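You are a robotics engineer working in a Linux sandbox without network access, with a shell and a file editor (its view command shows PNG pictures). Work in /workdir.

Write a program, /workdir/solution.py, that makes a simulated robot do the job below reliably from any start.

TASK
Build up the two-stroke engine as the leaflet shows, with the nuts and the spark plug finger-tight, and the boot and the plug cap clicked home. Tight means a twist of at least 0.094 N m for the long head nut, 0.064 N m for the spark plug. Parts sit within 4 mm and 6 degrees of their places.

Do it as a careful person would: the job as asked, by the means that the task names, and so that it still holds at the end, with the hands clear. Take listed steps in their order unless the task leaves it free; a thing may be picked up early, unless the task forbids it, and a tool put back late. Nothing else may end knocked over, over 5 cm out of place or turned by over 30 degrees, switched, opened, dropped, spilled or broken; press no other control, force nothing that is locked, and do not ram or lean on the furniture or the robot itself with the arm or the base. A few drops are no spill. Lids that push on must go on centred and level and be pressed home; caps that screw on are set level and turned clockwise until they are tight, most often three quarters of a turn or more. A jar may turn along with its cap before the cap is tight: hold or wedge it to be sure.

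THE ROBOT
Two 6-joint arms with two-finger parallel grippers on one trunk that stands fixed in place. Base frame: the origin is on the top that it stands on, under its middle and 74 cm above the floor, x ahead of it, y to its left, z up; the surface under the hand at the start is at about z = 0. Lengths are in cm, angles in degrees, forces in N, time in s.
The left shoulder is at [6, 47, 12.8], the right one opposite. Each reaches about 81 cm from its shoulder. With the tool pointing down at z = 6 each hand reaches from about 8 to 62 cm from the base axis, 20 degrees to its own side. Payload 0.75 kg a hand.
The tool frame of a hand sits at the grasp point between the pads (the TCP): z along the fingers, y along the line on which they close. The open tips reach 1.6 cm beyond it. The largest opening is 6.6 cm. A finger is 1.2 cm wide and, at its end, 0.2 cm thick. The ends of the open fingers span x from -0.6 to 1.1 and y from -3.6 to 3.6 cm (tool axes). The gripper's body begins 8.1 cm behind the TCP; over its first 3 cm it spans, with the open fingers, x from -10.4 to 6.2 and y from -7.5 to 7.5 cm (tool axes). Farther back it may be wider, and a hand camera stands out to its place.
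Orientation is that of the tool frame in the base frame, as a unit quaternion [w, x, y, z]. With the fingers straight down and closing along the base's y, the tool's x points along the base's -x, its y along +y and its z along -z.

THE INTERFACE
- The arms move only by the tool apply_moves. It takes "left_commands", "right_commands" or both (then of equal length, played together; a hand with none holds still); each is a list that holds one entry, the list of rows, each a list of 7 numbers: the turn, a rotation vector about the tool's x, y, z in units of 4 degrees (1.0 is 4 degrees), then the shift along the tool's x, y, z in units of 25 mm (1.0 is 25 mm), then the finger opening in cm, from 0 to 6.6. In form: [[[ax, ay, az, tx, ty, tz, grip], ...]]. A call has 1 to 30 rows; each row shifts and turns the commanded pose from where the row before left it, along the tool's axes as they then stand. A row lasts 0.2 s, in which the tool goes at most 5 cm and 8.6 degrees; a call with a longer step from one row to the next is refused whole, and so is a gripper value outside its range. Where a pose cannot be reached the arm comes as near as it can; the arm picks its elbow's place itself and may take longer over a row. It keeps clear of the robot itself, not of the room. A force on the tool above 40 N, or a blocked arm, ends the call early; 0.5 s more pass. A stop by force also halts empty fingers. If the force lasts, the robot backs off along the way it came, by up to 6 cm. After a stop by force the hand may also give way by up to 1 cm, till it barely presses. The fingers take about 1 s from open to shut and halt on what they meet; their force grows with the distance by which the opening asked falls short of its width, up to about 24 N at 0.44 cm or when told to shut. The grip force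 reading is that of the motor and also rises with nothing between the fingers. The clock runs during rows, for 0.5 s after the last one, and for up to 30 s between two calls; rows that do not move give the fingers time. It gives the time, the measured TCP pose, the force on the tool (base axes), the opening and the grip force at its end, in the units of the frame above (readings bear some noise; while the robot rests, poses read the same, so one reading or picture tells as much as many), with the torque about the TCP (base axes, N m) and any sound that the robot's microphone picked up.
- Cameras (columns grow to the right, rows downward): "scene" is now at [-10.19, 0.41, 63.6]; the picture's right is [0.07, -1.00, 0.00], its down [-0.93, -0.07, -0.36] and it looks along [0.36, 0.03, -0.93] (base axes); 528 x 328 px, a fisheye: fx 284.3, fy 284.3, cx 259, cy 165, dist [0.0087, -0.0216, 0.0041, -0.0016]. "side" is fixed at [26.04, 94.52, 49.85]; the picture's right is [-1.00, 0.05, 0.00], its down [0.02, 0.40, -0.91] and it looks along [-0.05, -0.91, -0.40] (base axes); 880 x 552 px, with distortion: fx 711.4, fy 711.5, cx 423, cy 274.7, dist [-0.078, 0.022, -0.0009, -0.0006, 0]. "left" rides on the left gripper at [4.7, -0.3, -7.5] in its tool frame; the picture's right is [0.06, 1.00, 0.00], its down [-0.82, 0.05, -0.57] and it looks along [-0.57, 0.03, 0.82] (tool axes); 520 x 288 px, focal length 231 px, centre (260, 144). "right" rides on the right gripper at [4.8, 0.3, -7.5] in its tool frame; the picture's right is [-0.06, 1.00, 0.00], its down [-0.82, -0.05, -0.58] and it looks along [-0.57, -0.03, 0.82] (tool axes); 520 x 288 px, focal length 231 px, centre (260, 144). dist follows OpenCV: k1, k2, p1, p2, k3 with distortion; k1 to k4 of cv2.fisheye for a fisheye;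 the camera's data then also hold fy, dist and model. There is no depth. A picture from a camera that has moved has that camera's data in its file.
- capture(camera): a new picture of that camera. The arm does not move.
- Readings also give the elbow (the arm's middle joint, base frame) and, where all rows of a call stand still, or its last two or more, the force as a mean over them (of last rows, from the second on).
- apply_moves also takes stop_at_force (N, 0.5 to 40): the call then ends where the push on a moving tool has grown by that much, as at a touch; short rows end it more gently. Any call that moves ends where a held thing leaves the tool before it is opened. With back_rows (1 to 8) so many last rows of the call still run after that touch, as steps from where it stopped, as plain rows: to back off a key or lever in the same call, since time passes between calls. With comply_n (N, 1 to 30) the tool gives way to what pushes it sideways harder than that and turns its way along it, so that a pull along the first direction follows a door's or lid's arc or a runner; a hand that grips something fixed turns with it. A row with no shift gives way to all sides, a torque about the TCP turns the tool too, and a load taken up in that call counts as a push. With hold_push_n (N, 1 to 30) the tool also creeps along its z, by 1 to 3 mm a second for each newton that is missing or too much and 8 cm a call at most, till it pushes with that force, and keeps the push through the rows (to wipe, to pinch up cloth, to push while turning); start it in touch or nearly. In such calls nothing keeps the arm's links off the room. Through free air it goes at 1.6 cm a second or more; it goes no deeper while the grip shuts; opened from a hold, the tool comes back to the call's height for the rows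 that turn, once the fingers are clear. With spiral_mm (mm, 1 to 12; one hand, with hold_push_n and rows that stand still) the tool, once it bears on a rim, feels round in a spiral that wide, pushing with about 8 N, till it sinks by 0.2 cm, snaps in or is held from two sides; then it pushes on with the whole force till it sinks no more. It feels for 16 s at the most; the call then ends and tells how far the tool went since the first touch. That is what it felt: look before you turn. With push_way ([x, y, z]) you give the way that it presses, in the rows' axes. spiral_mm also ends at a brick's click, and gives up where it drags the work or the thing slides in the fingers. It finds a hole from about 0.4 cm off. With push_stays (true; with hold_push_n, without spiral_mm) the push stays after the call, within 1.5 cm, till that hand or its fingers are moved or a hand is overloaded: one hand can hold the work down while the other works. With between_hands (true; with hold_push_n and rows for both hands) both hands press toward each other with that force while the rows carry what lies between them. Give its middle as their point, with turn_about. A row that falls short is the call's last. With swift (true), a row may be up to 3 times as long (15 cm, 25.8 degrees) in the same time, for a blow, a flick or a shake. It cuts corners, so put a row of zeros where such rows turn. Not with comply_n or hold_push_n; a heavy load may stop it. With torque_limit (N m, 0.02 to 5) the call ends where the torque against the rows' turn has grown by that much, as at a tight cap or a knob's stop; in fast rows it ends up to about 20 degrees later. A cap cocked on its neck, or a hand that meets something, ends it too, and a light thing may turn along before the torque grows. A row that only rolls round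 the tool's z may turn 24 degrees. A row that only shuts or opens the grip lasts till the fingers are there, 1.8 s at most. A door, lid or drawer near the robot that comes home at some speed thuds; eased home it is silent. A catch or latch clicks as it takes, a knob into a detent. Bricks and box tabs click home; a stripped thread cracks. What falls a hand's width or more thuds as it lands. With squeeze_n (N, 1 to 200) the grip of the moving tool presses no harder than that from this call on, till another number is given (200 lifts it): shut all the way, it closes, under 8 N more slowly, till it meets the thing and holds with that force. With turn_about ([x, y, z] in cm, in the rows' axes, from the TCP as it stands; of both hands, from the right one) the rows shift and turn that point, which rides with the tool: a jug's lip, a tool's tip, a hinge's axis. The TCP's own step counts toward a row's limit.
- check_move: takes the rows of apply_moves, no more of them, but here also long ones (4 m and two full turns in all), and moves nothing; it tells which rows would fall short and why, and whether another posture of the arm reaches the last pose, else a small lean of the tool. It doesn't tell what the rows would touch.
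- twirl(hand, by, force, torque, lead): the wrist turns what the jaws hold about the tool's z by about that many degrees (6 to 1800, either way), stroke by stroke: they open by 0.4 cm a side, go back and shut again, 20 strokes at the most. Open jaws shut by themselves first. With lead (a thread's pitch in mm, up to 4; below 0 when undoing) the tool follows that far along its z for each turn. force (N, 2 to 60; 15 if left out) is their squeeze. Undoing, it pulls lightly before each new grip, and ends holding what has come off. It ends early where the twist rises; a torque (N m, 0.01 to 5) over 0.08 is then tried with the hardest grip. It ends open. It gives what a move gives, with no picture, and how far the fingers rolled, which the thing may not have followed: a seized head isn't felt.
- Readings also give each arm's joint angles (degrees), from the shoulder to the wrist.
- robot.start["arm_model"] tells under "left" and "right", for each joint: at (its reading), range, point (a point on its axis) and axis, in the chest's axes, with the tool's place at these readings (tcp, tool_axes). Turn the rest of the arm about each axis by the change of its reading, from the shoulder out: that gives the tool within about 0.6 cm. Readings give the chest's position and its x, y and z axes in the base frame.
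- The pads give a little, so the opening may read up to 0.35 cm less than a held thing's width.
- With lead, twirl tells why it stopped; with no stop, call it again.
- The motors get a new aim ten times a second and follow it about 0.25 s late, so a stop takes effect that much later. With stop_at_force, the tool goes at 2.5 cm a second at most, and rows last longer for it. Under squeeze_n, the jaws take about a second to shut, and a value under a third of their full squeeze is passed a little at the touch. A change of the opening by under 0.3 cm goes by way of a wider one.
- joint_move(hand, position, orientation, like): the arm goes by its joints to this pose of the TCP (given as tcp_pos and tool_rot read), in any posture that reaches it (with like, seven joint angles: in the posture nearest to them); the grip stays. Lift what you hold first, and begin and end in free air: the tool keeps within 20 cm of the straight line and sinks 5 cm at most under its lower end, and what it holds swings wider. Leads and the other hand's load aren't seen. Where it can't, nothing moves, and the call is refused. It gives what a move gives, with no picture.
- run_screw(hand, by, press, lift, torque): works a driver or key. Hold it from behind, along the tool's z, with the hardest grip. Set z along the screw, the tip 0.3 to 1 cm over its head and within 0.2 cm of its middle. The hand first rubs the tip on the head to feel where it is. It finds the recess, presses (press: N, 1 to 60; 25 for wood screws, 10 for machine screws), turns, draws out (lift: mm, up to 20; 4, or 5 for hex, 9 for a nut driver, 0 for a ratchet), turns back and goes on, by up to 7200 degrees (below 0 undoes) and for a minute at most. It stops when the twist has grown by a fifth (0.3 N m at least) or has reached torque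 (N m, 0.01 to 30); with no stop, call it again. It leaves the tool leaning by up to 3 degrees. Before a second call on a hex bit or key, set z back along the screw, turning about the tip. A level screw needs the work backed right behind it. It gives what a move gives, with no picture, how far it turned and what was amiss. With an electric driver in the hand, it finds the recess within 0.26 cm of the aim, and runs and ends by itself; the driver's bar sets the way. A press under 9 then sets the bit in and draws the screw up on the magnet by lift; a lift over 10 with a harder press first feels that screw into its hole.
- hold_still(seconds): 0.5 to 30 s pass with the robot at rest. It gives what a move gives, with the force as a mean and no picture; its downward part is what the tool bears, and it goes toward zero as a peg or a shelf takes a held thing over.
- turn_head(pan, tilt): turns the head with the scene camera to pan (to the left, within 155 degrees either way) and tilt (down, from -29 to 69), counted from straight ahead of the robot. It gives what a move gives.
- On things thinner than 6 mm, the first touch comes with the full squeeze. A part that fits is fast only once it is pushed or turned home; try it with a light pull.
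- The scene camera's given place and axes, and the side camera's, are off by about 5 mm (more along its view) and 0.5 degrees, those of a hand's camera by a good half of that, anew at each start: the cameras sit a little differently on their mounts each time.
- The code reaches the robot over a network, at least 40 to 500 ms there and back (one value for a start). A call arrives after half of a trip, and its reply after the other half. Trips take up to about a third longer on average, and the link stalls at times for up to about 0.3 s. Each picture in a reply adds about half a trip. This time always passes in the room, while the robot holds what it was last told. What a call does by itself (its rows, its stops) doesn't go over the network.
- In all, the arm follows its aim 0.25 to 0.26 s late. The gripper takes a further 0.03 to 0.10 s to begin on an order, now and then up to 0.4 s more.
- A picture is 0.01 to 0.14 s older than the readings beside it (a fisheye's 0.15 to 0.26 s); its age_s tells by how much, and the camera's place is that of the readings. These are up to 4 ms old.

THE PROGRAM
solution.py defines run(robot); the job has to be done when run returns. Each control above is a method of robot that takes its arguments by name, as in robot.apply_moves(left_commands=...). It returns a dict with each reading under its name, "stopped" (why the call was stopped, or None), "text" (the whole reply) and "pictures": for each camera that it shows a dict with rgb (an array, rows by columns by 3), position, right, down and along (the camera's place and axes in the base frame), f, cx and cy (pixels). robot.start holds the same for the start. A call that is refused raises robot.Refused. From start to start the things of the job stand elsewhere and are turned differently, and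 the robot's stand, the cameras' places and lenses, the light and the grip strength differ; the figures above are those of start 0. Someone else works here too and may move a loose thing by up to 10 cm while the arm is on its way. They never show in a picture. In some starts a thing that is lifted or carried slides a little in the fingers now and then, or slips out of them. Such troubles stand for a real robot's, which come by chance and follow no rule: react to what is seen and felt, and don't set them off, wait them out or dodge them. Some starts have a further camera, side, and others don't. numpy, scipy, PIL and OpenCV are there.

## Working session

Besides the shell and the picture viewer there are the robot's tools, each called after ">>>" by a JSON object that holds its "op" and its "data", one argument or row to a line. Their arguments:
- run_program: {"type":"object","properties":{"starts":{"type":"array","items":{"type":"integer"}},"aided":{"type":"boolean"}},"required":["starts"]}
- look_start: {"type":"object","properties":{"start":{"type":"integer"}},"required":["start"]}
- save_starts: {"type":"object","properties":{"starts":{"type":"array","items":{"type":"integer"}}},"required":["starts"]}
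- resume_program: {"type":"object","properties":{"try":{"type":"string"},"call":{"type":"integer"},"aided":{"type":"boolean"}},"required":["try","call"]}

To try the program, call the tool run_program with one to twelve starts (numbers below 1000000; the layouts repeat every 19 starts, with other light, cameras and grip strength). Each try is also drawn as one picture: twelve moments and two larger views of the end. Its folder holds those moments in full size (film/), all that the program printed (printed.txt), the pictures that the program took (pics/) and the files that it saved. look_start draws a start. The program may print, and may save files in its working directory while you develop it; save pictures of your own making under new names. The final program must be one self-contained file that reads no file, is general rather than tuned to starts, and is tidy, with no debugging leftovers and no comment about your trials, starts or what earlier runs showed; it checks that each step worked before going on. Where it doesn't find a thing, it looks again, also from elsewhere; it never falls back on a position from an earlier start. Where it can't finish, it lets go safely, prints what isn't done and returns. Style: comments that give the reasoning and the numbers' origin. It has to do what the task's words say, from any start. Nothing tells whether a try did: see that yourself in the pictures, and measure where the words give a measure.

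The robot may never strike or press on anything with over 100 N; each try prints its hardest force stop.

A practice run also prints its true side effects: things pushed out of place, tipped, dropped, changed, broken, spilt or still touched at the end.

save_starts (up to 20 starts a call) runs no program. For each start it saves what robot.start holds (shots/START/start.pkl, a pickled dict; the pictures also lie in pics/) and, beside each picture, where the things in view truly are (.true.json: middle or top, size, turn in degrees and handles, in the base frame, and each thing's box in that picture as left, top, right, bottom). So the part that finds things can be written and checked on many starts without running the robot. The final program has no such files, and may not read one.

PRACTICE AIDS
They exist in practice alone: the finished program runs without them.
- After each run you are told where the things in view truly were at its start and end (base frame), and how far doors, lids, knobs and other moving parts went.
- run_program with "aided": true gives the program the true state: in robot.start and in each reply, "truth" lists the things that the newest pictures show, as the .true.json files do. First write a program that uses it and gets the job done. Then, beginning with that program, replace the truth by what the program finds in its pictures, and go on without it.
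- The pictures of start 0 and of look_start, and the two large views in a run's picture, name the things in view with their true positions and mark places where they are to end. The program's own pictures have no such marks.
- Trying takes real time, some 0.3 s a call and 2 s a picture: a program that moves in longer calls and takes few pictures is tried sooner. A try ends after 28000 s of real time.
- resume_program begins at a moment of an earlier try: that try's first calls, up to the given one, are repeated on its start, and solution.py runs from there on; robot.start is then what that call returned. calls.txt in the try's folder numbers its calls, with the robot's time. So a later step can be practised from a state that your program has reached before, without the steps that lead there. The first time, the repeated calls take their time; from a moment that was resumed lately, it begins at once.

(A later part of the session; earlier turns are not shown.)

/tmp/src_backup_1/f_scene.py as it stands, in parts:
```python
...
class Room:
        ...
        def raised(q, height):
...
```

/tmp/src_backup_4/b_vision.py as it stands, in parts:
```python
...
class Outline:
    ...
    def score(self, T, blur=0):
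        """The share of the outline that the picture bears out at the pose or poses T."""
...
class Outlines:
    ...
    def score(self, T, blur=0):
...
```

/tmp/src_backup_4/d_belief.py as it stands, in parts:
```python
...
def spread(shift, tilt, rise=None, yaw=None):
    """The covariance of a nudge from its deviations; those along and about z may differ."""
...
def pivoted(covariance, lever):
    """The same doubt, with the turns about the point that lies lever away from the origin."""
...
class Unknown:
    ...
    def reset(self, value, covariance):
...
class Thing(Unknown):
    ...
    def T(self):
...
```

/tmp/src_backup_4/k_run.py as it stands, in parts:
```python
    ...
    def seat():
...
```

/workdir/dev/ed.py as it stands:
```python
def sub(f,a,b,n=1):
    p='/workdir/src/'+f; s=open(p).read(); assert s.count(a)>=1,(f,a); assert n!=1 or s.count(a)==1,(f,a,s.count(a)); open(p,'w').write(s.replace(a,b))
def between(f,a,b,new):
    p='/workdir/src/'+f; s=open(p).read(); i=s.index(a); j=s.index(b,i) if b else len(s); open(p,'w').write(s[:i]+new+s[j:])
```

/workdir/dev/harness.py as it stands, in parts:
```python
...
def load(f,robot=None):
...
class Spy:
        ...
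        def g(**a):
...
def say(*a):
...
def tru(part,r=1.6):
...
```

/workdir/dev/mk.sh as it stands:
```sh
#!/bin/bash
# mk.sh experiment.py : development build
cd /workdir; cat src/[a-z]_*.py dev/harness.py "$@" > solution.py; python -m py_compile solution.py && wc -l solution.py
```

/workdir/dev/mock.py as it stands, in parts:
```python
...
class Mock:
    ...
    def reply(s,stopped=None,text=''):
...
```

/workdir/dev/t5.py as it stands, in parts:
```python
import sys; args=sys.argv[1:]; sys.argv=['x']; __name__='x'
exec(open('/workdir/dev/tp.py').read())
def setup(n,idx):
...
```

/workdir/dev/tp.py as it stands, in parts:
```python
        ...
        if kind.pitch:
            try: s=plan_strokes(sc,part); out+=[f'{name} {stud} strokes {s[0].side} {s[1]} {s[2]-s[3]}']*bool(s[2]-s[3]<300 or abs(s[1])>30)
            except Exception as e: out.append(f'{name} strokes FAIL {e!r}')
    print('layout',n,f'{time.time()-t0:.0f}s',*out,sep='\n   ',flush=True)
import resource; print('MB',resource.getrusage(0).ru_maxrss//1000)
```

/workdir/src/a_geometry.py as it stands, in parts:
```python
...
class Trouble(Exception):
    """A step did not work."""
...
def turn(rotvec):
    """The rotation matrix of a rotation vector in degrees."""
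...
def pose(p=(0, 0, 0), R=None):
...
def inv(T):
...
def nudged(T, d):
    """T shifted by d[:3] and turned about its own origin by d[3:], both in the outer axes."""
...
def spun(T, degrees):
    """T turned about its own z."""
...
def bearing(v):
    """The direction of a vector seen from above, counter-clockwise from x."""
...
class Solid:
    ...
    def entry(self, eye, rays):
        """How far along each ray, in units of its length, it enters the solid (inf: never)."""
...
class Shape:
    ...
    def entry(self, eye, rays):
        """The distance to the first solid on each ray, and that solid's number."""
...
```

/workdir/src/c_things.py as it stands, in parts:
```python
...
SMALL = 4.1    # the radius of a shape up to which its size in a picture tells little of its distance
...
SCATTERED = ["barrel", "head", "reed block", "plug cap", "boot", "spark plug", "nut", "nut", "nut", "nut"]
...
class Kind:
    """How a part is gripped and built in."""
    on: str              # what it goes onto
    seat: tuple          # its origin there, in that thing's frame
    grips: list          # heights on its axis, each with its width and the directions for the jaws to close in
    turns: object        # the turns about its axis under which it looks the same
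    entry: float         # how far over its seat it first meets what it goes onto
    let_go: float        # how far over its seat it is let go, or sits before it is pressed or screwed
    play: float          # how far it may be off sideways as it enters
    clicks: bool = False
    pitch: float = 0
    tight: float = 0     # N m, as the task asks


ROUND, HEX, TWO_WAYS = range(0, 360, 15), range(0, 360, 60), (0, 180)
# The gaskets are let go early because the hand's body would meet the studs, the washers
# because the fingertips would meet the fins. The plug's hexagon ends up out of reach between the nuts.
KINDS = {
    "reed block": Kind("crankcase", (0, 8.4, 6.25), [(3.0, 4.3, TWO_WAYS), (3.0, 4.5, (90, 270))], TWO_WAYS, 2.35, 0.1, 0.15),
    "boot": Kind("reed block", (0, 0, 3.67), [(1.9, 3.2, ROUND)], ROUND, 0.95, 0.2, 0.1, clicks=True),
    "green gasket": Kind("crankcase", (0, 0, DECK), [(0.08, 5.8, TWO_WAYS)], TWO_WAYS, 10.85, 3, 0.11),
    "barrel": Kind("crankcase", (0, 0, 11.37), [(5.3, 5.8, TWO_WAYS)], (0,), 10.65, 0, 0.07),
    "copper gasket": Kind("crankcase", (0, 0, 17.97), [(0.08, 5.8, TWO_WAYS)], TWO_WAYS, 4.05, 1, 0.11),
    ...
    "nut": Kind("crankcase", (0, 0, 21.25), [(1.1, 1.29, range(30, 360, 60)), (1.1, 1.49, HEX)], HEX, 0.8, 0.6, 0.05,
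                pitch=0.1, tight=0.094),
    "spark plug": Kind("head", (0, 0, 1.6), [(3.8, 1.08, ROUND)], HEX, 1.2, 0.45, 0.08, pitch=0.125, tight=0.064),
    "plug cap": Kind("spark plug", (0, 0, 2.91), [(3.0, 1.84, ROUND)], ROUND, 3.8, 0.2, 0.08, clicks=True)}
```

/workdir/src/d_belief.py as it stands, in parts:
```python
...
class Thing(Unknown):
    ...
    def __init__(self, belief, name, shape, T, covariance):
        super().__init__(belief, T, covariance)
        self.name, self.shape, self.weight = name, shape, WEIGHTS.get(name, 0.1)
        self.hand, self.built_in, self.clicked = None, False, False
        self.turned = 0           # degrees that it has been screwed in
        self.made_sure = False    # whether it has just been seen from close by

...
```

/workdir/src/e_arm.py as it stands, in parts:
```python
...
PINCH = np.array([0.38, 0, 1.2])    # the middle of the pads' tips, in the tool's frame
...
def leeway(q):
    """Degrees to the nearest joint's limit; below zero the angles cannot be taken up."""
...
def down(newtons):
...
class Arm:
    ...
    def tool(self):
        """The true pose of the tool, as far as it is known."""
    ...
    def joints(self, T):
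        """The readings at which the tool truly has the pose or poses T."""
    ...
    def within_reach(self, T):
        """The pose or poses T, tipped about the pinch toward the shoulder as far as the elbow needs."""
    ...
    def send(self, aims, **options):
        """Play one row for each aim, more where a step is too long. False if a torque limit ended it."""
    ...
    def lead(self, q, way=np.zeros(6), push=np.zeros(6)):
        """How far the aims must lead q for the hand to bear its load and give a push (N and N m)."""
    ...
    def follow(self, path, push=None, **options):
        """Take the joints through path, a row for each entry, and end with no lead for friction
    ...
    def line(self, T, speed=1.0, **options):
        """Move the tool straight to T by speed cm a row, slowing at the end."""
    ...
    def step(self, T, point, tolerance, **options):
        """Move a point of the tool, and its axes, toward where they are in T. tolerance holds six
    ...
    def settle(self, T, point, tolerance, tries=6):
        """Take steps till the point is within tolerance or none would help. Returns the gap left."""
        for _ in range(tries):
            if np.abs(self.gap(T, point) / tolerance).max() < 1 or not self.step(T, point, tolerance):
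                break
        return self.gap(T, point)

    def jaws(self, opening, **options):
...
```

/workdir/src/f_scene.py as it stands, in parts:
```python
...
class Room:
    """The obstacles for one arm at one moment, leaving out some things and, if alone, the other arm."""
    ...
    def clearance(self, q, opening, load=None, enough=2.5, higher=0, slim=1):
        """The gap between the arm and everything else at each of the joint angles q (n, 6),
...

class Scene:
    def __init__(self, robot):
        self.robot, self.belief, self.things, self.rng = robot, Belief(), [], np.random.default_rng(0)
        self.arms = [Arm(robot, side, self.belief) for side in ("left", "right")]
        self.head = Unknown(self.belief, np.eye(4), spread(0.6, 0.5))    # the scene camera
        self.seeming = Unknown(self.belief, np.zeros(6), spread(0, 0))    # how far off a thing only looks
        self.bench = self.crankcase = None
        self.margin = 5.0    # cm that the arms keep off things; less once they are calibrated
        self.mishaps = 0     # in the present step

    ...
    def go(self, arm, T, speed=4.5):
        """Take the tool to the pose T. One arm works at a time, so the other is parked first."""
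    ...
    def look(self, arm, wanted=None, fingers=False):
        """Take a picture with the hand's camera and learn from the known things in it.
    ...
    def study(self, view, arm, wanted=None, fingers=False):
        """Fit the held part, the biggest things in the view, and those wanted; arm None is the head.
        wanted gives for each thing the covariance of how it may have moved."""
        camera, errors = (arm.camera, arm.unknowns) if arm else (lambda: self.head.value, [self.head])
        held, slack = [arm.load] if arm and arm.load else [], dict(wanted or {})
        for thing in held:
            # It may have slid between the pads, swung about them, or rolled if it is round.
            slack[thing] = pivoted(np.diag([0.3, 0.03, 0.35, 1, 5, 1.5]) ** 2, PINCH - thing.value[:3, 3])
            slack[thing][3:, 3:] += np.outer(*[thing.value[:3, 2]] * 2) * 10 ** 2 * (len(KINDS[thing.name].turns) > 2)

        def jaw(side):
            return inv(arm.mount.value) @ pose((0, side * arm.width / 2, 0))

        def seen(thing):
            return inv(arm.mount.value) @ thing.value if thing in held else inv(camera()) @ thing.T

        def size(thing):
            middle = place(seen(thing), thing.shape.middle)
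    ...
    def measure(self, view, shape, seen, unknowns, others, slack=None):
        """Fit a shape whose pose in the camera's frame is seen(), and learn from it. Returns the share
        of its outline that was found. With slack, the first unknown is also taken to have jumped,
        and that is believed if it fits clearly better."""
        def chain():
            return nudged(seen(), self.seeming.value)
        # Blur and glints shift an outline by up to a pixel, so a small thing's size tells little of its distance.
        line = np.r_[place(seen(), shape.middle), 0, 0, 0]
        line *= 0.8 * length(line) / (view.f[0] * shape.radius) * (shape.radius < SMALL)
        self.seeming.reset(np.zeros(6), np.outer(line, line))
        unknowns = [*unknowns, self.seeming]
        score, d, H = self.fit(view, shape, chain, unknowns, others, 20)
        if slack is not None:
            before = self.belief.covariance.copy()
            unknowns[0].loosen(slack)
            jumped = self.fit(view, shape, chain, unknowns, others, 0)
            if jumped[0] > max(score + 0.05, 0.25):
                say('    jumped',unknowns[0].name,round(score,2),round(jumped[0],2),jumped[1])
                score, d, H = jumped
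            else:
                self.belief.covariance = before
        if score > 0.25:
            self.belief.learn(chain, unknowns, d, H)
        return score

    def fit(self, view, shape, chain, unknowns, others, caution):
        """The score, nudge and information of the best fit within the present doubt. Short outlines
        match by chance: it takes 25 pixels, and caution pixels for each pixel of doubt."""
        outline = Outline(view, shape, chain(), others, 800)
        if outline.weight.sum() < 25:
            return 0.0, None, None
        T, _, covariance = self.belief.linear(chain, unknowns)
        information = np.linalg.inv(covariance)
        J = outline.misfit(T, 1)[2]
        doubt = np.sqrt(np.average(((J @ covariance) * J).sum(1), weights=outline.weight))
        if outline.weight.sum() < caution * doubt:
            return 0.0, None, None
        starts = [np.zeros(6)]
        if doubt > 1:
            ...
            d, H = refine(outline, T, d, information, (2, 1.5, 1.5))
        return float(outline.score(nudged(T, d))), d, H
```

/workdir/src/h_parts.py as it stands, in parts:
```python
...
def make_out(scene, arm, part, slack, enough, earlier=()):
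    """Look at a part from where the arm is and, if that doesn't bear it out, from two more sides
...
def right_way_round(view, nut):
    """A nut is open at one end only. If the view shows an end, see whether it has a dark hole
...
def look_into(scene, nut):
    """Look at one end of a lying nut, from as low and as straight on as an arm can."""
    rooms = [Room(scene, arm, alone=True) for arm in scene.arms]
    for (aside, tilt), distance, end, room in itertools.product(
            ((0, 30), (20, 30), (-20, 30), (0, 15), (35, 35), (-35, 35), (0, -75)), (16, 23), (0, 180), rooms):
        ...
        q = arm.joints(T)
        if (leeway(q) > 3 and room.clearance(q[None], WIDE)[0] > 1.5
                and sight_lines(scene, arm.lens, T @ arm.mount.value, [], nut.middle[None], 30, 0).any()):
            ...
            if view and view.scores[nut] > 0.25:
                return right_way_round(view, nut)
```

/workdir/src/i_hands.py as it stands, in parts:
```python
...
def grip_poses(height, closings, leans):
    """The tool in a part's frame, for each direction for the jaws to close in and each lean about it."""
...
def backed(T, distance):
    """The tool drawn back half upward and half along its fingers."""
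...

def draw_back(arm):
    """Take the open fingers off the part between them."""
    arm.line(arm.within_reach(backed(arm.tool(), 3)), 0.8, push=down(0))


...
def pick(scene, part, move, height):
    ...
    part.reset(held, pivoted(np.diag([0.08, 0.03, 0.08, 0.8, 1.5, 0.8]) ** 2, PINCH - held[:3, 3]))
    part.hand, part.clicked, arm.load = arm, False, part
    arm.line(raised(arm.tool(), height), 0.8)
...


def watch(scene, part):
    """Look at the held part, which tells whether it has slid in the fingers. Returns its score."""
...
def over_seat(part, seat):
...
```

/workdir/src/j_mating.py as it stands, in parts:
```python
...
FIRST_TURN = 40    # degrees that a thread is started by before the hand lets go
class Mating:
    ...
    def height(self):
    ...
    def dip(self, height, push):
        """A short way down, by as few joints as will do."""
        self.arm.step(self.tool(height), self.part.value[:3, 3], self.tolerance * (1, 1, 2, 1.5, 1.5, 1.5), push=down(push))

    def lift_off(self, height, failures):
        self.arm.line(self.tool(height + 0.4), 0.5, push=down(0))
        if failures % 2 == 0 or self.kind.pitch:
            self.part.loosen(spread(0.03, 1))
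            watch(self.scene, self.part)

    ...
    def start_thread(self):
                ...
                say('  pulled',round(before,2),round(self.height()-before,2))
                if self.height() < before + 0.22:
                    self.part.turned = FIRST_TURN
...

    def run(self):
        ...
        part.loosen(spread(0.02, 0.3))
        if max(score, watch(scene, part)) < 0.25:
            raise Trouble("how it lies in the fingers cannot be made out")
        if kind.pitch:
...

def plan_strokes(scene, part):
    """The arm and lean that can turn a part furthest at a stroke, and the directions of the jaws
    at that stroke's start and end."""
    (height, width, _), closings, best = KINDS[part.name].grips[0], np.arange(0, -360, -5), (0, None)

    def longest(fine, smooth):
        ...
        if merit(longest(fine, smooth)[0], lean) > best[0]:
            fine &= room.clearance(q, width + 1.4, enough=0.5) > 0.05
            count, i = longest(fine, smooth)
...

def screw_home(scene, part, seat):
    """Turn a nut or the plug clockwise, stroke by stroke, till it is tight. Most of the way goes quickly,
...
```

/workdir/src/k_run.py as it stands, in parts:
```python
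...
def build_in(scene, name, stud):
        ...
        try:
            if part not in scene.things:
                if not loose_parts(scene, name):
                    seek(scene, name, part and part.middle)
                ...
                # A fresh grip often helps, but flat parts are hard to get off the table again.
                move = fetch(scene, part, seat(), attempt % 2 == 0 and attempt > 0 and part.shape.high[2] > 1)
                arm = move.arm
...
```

```bash
cd /workdir; cp -r src /tmp/src_backup_5; cat > /tmp/e1.py <<'EOF'
exec(open('/workdir/dev/ed.py').read())
# 1 slack of a held part
sub('f_scene.py','''        for thing in held:
            # It may have slid between the pads, swung about them, or rolled if it is round.
            slack[thing] = pivoted(np.diag([0.3, 0.03, 0.35, 1, 5, 1.5]) ** 2, PINCH - thing.value[:3, 3])
            slack[thing][3:, 3:] += np.outer(*[thing.value[:3, 2]] * 2) * 10 ** 2 * (len(KINDS[thing.name].turns) > 2)
''','''        slack.update({thing: slack_in_fingers(thing) for thing in held})
''')
sub('f_scene.py','''class Scene:
''','''def slack_in_fingers(part):
    """The covariance of how a held part may have moved since it was last seen: it slides downward between
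    the pads, swings about them, and rolls if it is round. The pick itself may have shifted it any way."""
    downward, fresh = part.hand.tool()[2, :3] * (1, 0, 1), part.hung is None
    before, part.hung = downward if fresh else part.hung, downward
    slack = np.diag([0.2, 0.02, 0.2, 0.7, 6, 1] if fresh else [0.05, 0.02, 0.05, 0.7, 4, 1]) ** 2
    slack[:3, :3] += 0.45 ** 2 * (np.outer(downward, downward) + np.outer(before, before)) / 2
    slack = pivoted(slack, PINCH - part.value[:3, 3])
    slack[3:, 3:] += np.outer(*[part.value[:3, 2]] * 2) * 10 ** 2 * (len(KINDS[part.name].turns) > 2)
    return slack


class Scene:
''')
sub('f_scene.py','''        and that is believed if it fits clearly better."""''','''        and that is believed if it fits clearly better: the farther the jump, the more clearly."""''')
sub('f_scene.py','''        score, d, H = self.fit(view, shape, chain, unknowns, others, 20)''','''        score, d, H, _ = self.fit(view, shape, chain, unknowns, others, 20)''')
sub('f_scene.py','''            jumped = self.fit(view, shape, chain, unknowns, others, 0)
            if jumped[0] > max(score + 0.05, 0.25):
                say('    jumped',unknowns[0].name,round(score,2),round(jumped[0],2),jumped[1])''','''            *jumped, surprise = self.fit(view, shape, chain, unknowns, others, 0)
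            if jumped[0] - 0.012 * surprise > max(score + 0.04, 0.25):
                say('    jumped',unknowns[0].name,round(score,2),round(jumped[0],2),round(surprise),jumped[1])''')
sub('f_scene.py','''        """The score, nudge and information of the best fit within the present doubt. Short outlines
        match by chance: it takes 25 pixels, and caution pixels for each pixel of doubt."""''','''        """The score, nudge, information and chi squared of the best fit within the present doubt. Short
        outlines match by chance: it takes 25 pixels, and caution pixels for each pixel of doubt."""''')
sub('f_scene.py','return 0.0, None, None','return 0.0, None, None, 0',2)
sub('f_scene.py','return float(outline.score(nudged(T, d))), d, H','return float(outline.score(nudged(T, d))), d, H, d @ information @ d')
sub('d_belief.py','''        self.made_sure = False''','''        self.hung = None          # the vertical in the tool's frame when it was last seen in the fingers
        self.made_sure = False''')
sub('i_hands.py','part.hand, part.clicked, arm.load = arm, False, part','part.hand, part.clicked, part.hung, arm.load = arm, False, None, part')
# 3 settle
sub('e_arm.py','''        """Take steps till the point is within tolerance or none would help. Returns the gap left."""
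        for _ in range(tries):
            if np.abs(self.gap(T, point) / tolerance).max() < 1 or not self.step(T, point, tolerance):
                break
''','''        """Take steps till the point is within tolerance or none would help. If two steps leave it
        2 mm too high, something is in the way. Returns the gap left."""
        for steps in range(tries):
            gap = self.gap(T, point)
            if np.abs(gap / tolerance).max() < 1 or steps > 1 and gap[2] < -0.2 or not self.step(T, point, tolerance):
                break
''')
sub('j_mating.py','''self.tolerance * (1, 1, 2, 1.5, 1.5, 1.5), push=down(push))
''','''self.tolerance * (1, 1, 2, 1.5, 1.5, 1.5), push=down(push))
        # Nothing can hold it up over its entry. If it seems so, it has slid down in the fingers unseen.
        excess = self.height() - self.kind.entry
        if excess > 0.15 and self.part.shape.radius < SMALL:
            say('  slid unseen',excess)
            self.part.value = inv(self.arm.tool()) @ raised(self.part.T, -excess)
''')
# 2 pull
sub('j_mating.py','''                if self.height() < before + 0.22:''','''                if self.height() < before + 0.13:    # a thread gives by half a millimetre at most''')
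sub('j_mating.py','''        if max(score, watch(scene, part)) < 0.25:
''','''        # Dark steel shows little of its outline against the engine's fins.
        if max(score, watch(scene, part)) < (0.12 if kind.pitch else 0.25):
''')
# 4-6 turning
sub('c_things.py','''    tight: float = 0     # N m, as the task asks
''','''    tight: float = 0     # N m, as the task asks
    hexagon: tuple = ()  # the grip to tighten it by

    @property
    def thread(self):
        """The degrees that it takes to screw it home."""
        return 360 * self.let_go / self.pitch
''')
sub('c_things.py','''# because the fingertips would meet the fins. The plug's hexagon ends up out of reach between the nuts.''',
'''# because the fingertips would meet the fins. Between the nuts the jaws can hardly open round the
# plug's hexagon, so it is carried and run down by its insulator.''')
sub('c_things.py','pitch=0.1, tight=0.094),','pitch=0.1, tight=0.094, hexagon=(1.1, 1.29, HEX)),')
sub('c_things.py','''HEX, 1.2, 0.45, 0.08, pitch=0.125, tight=0.064),''','''HEX, 1.2, 0.5, 0.08,
                       pitch=0.125, tight=0.064, hexagon=(2.5, 1.57, HEX)),''')
sub('i_hands.py','''def draw_back(arm):
    """Take the open fingers off the part between them."""
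    arm.line(arm.within_reach(backed(arm.tool(), 3)), 0.8, push=down(0))''','''def draw_back(arm, distance=3):
    """Take the open fingers off the part between them."""
    arm.line(arm.within_reach(backed(arm.tool(), distance)), 0.8, push=down(0))''')
sub('j_mating.py','''def plan_strokes(scene, part):
    """The arm and lean that can turn a part furthest at a stroke, and the directions of the jaws
    at that stroke's start and end."""
    (height, width, _), closings, best = KINDS[part.name].grips[0], np.arange(0, -360, -5), (0, None)
''','''def plan_strokes(scene, part, height, opening):
    """The arm and lean that can turn a part furthest at a stroke, with the jaws at that height and
    opening, and the directions of the jaws at that stroke's start and end."""
    closings, best = np.arange(0, -360, -5), (0, None)
''')
sub('j_mating.py','room.clearance(q, width + 1.4, enough=0.5)','room.clearance(q, opening, enough=0.5)')
between('j_mating.py','def screw_home(',None,'''class Turning:
    """Turns a nut or the plug clockwise on its thread. While they turn, the jaws open by up to spare."""

    def __init__(self, scene, part, seat, grip, spare):
        self.scene, self.part, self.seat, self.kind = scene, part, seat, KINDS[part.name]
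        self.height, self.width, closings = grip
        self.arm, self.lean, self.first, self.last = plan_strokes(scene, part, self.height, self.width + spare)
        self.opening = self.width + max(spare, 0.8)
        self.same = 5 if closings is ROUND else 60    # degrees between like grips
        self.at = self.first - (self.first - bearing(part.T[:, 0]) - 30) % self.same    # the jaws' direction
        self.clear = part.shape.high[2] - self.height + 1.3    # the way back till the fingertips are over the part
        say('screw',part.name,self.arm.side,self.lean,self.first,self.last,self.at)

    def tools(self, closings):
        over = self.kind.let_go * max(1 - self.part.turned / self.kind.thread, 0)
        return self.arm.within_reach(pose(self.seat()[:3, 3] + over * Z) @ grip_poses(self.height, closings, [self.lean]))

    def take_hold(self):
        scene, arm, part = self.scene, self.arm, self.part
        arm.grip = self.opening
        scene.go(arm, arm.within_reach(backed(self.tools([self.at])[0], self.clear)))
        scene.look(arm, {part: None})
        arm.line(raised(self.tools([self.at])[0], 0.2), 0.7)
        arm.settle(self.tools([self.at])[0], PINCH, np.array([0.08, 0.08, 0.15, 1, 1, 3]), 2)
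        arm.jaws(0)
        say('  hold',arm.width,arm.gap(self.tools([self.at])[0],PINCH))
        if arm.width < self.width - 0.4:
            if part.turned <= FIRST_TURN:
                scene.things.remove(part)    # it never got onto its thread
            raise Trouble("the jaws find nothing to turn")

    def release(self):
        self.arm.follow([self.arm.q], push=down(0))
        self.arm.jaws(self.opening)
        draw_back(self.arm, self.clear)

    def sweep(self, end, step, grip, push, **options):
        """Work the jaws, then turn them to the direction end by step degrees a row."""
        arm = self.arm
        path = arm.joints(self.tools(np.linspace(self.at, end, 2 + int(abs(end - self.at) / step))[1:]))
        ways, arm.grip = np.sign(np.diff(path, axis=0, prepend=[arm.q])), grip
        return arm.send([arm.aim] + [q + arm.lead(q, way, down(push)) for q, way in zip(path, ways)], swift=True, **options)

    def stroke(self, degrees, step, grip):
        """Turn the part on by up to so many degrees. False if the twist stopped it."""
        free = self.sweep(max(self.at - degrees, self.last), step, grip, 3, torque_limit=1.4 * self.kind.tight)
        moved = (self.at - bearing(self.arm.tool()[:, 1]) + 15) % 360 - 15
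        self.at, self.part.turned, self.part.value = self.at - moved, self.part.turned + moved, spun(self.part.T, -moved)
        say('  turn',grip>0,free,round(moved),round(self.part.turned),'w',self.arm.width,'T',np.array(self.arm.reply[self.arm.side+'_ft_torque']),tru(self.part))
        return free

    def run_down(self):
        """Quick strokes till nearly home, in a grip so light that it would slip before it did harm."""
        pace, free = 21 - 0.4 * abs(self.lean), True
        self.take_hold()
        while free and self.part.turned < self.kind.thread - 80:
            if self.at - self.last < 30:
                start = self.at + (self.first + 2 - self.at) // self.same * self.same
                self.sweep(start, 1.2 * pace, self.opening, 0)
                self.at = start
            free = self.stroke(self.kind.thread - 40 - self.part.turned, pace, self.width - 0.3)
        self.release()

    def tighten(self):
        """Short, slow strokes in the full grip, as far as the wrist can turn. True once it is tight: either
        the twist stops two strokes in a row, or the hexagon's corners pry the jaws apart. That takes the
        squeeze (20 N or more) times the hexagon's side (0.7 cm or more), which is over what the task asks."""
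        self.take_hold()
        stops, narrowest = 0, self.arm.width
        while stops < 2 and self.arm.width < narrowest + 0.09 and self.at - self.last > 5:
            narrowest = min(narrowest, self.arm.width)
            stops = 0 if self.stroke(20, 2 if stops else 3.5, 0) else stops + 1
        tight = stops > 1 or self.arm.width >= narrowest + 0.09
        self.release()
        return tight


def screw_home(scene, part, seat):
    """Turn a nut or the plug till it is tight."""
    kind, tight = KINDS[part.name], False
    most = max(kind.thread, part.turned) + 720
    while not tight:
        if part.turned > most:
            raise Trouble("it does not get tight")
        if part.turned < kind.thread - 120:
            Turning(scene, part, seat, kind.grips[0], 1.4).run_down()
        turning = Turning(scene, part, seat, kind.hexagon, 0.25)
        tight = turning.tighten()
    part.reset(spun(seat(), bearing((inv(seat()) @ part.T)[:, 0])), spread(0.06, 0.5, 0.05, 8))
    # Tight after too few turns may mean a crossed thread, and then the part stands too high.
    early = part.turned < 0.75 * kind.thread
    seen = make_out(scene, turning.arm, part, spread(0.1, 2, 0.3, 15), 0.3 if early else -1)
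    say('  tight',round(part.turned),(part.T-seat())[:3,3],tru(part))
    if early and (seen is None or (part.T - seat())[2, 3] > 0.3):
        raise Trouble("it is stuck before it is home")
''')
# 7
sub('h_parts.py','''    rooms = [Room(scene, arm, alone=True) for arm in scene.arms]
    for (aside''','''    rooms, looks = [Room(scene, arm, alone=True) for arm in scene.arms], 0
    for (aside''')
sub('h_parts.py','''        if (leeway(q) > 3 and room.clearance''','''        if (looks < 5 and leeway(q) > 3 and room.clearance''')
sub('h_parts.py','''                return right_way_round(view, nut)
''','''                return right_way_round(view, nut)
            looks += 1
''')
sub('k_run.py','''            if part not in scene.things:
''','''            # A part that lies on the table and has failed twice may have been misread, so it is sought afresh.
            afresh = attempt > 0 and attempt % 2 == 0
            if afresh and name in SCATTERED and part in scene.things and not part.hand and not over_seat(part, seat()):
                scene.things.remove(part)
            if part not in scene.things:
''')
sub('k_run.py','attempt % 2 == 0 and attempt > 0 and part.shape.high[2] > 1','afresh and part.shape.high[2] > 1')
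EOF
python /tmp/e1.py; grep -n "THREAD=" dev/mock.py | cut -c1-100; grep -o "THREAD={[^}]*}" dev/mock.py
```

```text
197:THREAD={'nut':(.6,.1),'spark plug':(.45,.125)}
THREAD={'nut':(.6,.1),'spark plug':(.45,.125)}
```

```bash
cd /workdir; cat > /tmp/e2.py <<'EOF'
exec(open('/workdir/dev/ed.py').read())
between('j_mating.py','''        stops, narrowest = 0, self.arm.width''','''

def screw_home(''','''        stops, narrowest, tight = 0, self.arm.width, False
        while not tight and self.at - self.last > 5:
            stops = 0 if self.stroke(20, 2 if stops else 3.5, 0) else stops + 1
            narrowest = min(narrowest, self.arm.width)
            tight = stops > 1 or self.arm.width > max(narrowest + 0.09, self.width + 0.06)
        self.release()
        return tight
''')
EOF
python /tmp/e2.py; sed -i "s/'spark plug':(.45,.125)/'spark plug':(.5,.125)/" dev/mock.py
python - <<'EOF'
s=open('/workdir/dev/tp.py').read()
a=s.index("            try: s=plan_strokes"); b=s.index("    print('layout'")
s=s[:a]+'''            for g,sp in((kind.grips[0],1.4),(kind.hexagon,.25)):
              try: s=plan_strokes(sc,part,g[0],g[1]+sp); out+=[f'{name} {stud} {sp} strokes {s[0].side} {s[1]} {s[2]-s[3]}']*bool(name!='nut' or abs(s[1])>15)
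              except Exception as e: out.append(f'{name} strokes FAIL {e!r}')
'''+s[b:]
open('/workdir/dev/tp.py','w').write(s)
EOF
dev/mk.sh; (python dev/m.py 3 5 'M.slide=.04; M.slip=.003' > /tmp/m3.txt 2>&1 &) ; timeout 560 python dev/tp.py 0,1,2,4,5,6,7,8,9,10,11,12,14,16,17,18 2>&1 | grep "layout\|strokes\|FAIL"; cat /tmp/m3.txt
```

```text
2472 solution.py
layout
   spark plug (0, 0) 1.4 strokes left 0 330
   spark plug (0, 0) 0.25 strokes left 0 330
layout
   spark plug (0, 0) 1.4 strokes left 0 330
   spark plug (0, 0) 0.25 strokes left 0 330
layout
   spark plug (0, 0) 1.4 strokes left 0 335
   spark plug (0, 0) 0.25 strokes left 0 335
layout
   spark plug (0, 0) 1.4 strokes left 0 335
   spark plug (0, 0) 0.25 strokes left 0 335
layout
   spark plug (0, 0) 1.4 strokes left 0 330
   spark plug (0, 0) 0.25 strokes left 0 330
layout
   spark plug (0, 0) 1.4 strokes left 0 330
   spark plug (0, 0) 0.25 strokes left 0 330
layout
   spark plug (0, 0) 1.4 strokes left 0 330
   spark plug (0, 0) 0.25 strokes left 0 330
layout
   spark plug (0, 0) 1.4 strokes left 0 330
   spark plug (0, 0) 0.25 strokes left 0 330
layout
   spark plug (0, 0) 1.4 strokes right -8 185
   spark plug (0, 0) 0.25 strokes right 0 335
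layout
   spark plug (0, 0) 1.4 strokes left 0 330
   spark plug (0, 0) 0.25 strokes left 0 330
layout
   spark plug (0, 0) 1.4 strokes left 0 330
   spark plug (0, 0) 0.25 strokes left 0 330
layout
   spark plug (0, 0) 1.4 strokes left 0 330
   spark plug (0, 0) 0.25 strokes left 0 330
layout
   spark plug (0, 0) 1.4 strokes left 0 330
   spark plug (0, 0) 0.25 strokes left 0 330
layout
   spark plug (0, 0) 1.4 strokes left 0 330
   spark plug (0, 0) 0.25 strokes right 0 335
layout
   spark plug (0, 0) 1.4 strokes right 0 335
   spark plug (0, 0) 0.25 strokes right 0 335
layout
   spark plug (0, 0) 1.4 strokes left 0 330
   spark plug (0, 0) 0.25 strokes left 0 330
      MOCK[67] reed block SLID [0.14 0.   0.33]
      MOCK[91] boot SLID [0.05 0.   0.35]
      MOCK[148] barrel SLID [-0.    0.    0.37]
      MOCK[181] copper gasket SLID [0.12 0.   0.19]
      MOCK[229] washer SLID [0.21 0.   0.08]
      MOCK[290] washer SLID [0.05 0.   0.  ]
      MOCK[446] nut SLIPPED at [36.6 -6.  22.6]
      MOCK[447] TOUCH right hand nut
      MOCK[448] TOUCH right hand crankcase
      MOCK[448] TOUCH right hand nut
      MOCK[448] TOUCH right hand crankcase
      MOCK[448] TOUCH right hand nut
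      MOCK[448] TOUCH right hand crankcase
      MOCK[448] TOUCH right hand nut
      MOCK[448] TOUCH right hand crankcase
      MOCK[448] TOUCH right hand nut
      MOCK[448] TOUCH right hand crankcase
      MOCK[448] TOUCH right hand nut
      MOCK[448] TOUCH right hand crankcase
      MOCK[448] TOUCH right hand nut
      MOCK[448] TOUCH right hand crankcase
      MOCK[448] TOUCH right hand nut
      MOCK[448] TOUCH right hand crankcase
      MOCK[448] TOUCH right hand nut
      MOCK[448] TOUCH right hand crankcase
      MOCK[448] TOUCH right hand nut
      MOCK[448] TOUCH right hand crankcase
      MOCK[448] TOUCH right hand nut
      MOCK[449] TOUCH right hand crankcase
      MOCK[449] TOUCH right hand nut
nut: it has slipped out
The engine is built up.
calls 654 clock 1485.4 real 295 cpu 296 MB 301
layout 3: DONE t=1485 calls=655 pics=140 events=[(67, 'reed block SLID [0.14 0.   0.33]'), (91, 'boot SLID [0.05 0.   0.35]'), (148, 'barrel SLID [-0.    0.    0.37]'), (181, 'copper gasket SLID [0.12 0.   0.19]'), (229, 'washer SLID [0.21 0.   0.08]'), (290, 'washer SLID [0.05 0.   0.  ]'), (446, 'nut SLIPPED at [36.6 -6.  22.6]'), (447, 'TOUCH right hand nut')] real=297
```

```bash
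cd /workdir; grep -n "screw\|turn \|hold\|tight" runs/m_3/log.txt | tail -42 | cut -c1-150; cat > dev/x11.py <<'EOF'
import os; os.environ['OMP_NUM_THREADS']=os.environ['OPENBLAS_NUM_THREADS']='1'
exec(open('dev/show.py').read().split("if __name__")[0]); cv2.setNumThreads(1)
run=sys.argv[1]; state=None
for n in map(int,sys.argv[2].split(',')):
    sc,arm,a,k,v=load(f"runs/{run}/dbg/pre{n}.pkl"); p=arm.load; p.hung=None
    if state: p.reset(state[0],state[1]+spread(.03,1)); p.hung=state[2]
    sc.study(v,arm,*a,**k); state=(p.value,p.covariance,p.hung); print(n,round(v.scores[p],2),p.value[:3,3],p.middle)
EOF
python dev/x11.py 017_start79 679,682,684,692,704,716,727,739
```

```text
368:[521 1130s] hold 1.23 [ 0. -0.05 -0.03 0.04 -0.1 -0.21]
369:[522 1134s] turn True True 152 192 w 1.23 T [-0.03 -0.02 -0.06] 
370:[524 1141s] turn True True 120 312 w 1.23 T [-0. 0.03 0.01] 
371:[526 1149s] turn True True 120 432 w 1.23 T [ 0.01 -0.03 0.01] 
372:[528 1156s] turn True True 120 552 w 1.23 T [0.01 0.01 0.01] 
373:[530 1163s] turn True True 120 672 w 1.23 T [0.01 0.03 0.04] 
374:[532 1170s] turn True True 120 792 w 1.23 T [-0.01 -0.02 0.01] 
375:[534 1177s] turn True True 120 912 w 1.23 T [ 0.02 -0.02 0. ] 
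376:[536 1185s] turn True True 120 1032 w 1.23 T [ 0.02 -0.02 0.02] 
377:[538 1192s] turn True True 120 1152 w 1.23 T [ 0.04 -0. 0.03] 
378:[540 1199s] turn True True 120 1272 w 1.24 T [ 0. -0.03 -0.01] 
379:[542 1206s] turn True True 120 1392 w 1.23 T [-0.02 -0.03 -0. ] 
380:[544 1213s] turn True True 120 1512 w 1.24 T [-0.02 -0.02 -0.01] 
381:[546 1221s] turn True True 120 1632 w 1.23 T [ 0. -0.02 0. ] 
382:[548 1228s] turn True True 120 1752 w 1.23 T [-0.01 0. 0.05] 
383:[550 1235s] turn True True 120 1872 w 1.23 T [ 0.02 -0. 0.01] 
384:[552 1242s] turn True True 120 1992 w 1.23 T [-0.01 0.03 -0.02] 
385:[554 1249s] turn True True 120 2112 w 1.23 T [ 0.01 -0.02 -0.02] 
386:[557 1254s] screw nut right -30 -120 -300 -177.92552845460395
387:[562 1265s] hold 1.23 [-0.03 -0.03 -0.08 0.08 -0.02 -0.01]
388:[563 1267s] turn False True 20 2132 w 1.23 T [-0. -0.03 -0.01] 
389:[564 1269s] turn False True 20 2152 w 1.23 T [-0.01 0.02 0.01] 
390:[565 1271s] turn False False 3 2156 w 1.23 T [-0. 0.01 0.06] 
391:[566 1272s] turn False False 0 2156 w 1.23 T [-0.01 -0. 0.38] 
393:[570 1277s] tight 2156 [0.01 0.02 0.01] 
410:[593 1321s] screw spark plug right -30 -125 -305 -127.54890776506744
411:[598 1333s] hold 1.03 [-0.02 0. 0.04 -0.02 -0.3 -0.37]
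412:[599 1338s] turn True True 175 215 w 1.03 T [-0.01 0.02 0.02] 
413:[601 1348s] turn True True 175 390 w 1.04 T [-0. -0.02 0.03] 
414:[603 1357s] turn True True 175 565 w 1.04 T [ 0.02 -0.03 -0.01] 
415:[605 1366s] turn True True 175 740 w 1.04 T [0.01 0.04 0.02] 
416:[607 1376s] turn True True 175 915 w 1.03 T [0.02 0.02 0.03] 
417:[609 1385s] turn True True 175 1090 w 1.05 T [-0.06 -0.02 -0.05] 
418:[611 1395s] turn True True 175 1265 w 1.04 T [-0.02 0.01 0.02] 
419:[613 1403s] turn True True 135 1400 w 1.04 T [ 0.04 0.04 -0.01] 
420:[616 1408s] screw spark plug right 0 -45 -380 -92.3944295805891
421:[621 1421s] hold 1.6 [ 0.01 -0.04 -0.01 0.17 -0.14 0.45]
422:[622 1423s] turn False True 20 1420 w 1.6 T [0.03 0. 0. ] 
423:[623 1425s] turn False True 20 1440 w 1.6 T [ 0.02 0.02 -0. ] 
424:[624 1427s] turn False False 8 1448 w 1.6 T [-0.04 -0.02 0.36] 
425:[625 1428s] turn False False 0 1448 w 1.6 T [-0.01 -0.04 0.03] 
427:[629 1434s] tight 1448 [-0. -0. -0.] 
679 0.47 [0.11 0.01 2.27] [ 31.14 -33.95   7.01]
682 0.29 [0.12 0.02 2.27] [36.95 -5.82 24.69]
684 0.24 [0.12 0.02 2.27] [36.68 -5.99 24.14]
692 0.28 [ 0.11 -0.    2.25] [36.67 -5.88 23.84]
704 0.27 [0.11 0.   2.23] [36.3  -6.27 23.95]
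716 0.38 [ 0.12 -0.    2.22] [36.14 -6.51 24.5 ]
727 0.37 [ 0.12 -0.    2.22] [36.03 -6.25 24.78]
739 0.33 [ 0.13 -0.03  2.22] [36.06 -6.23 24.78]
```

```bash
cd /workdir; dev/mk.sh; pgrep -a python | head; df -h /workdir | tail -1; du -sh runs
```

```text
2472 solution.py
/dev/vda        252G  8.6G   73G  11% /
6.9G	runs
```

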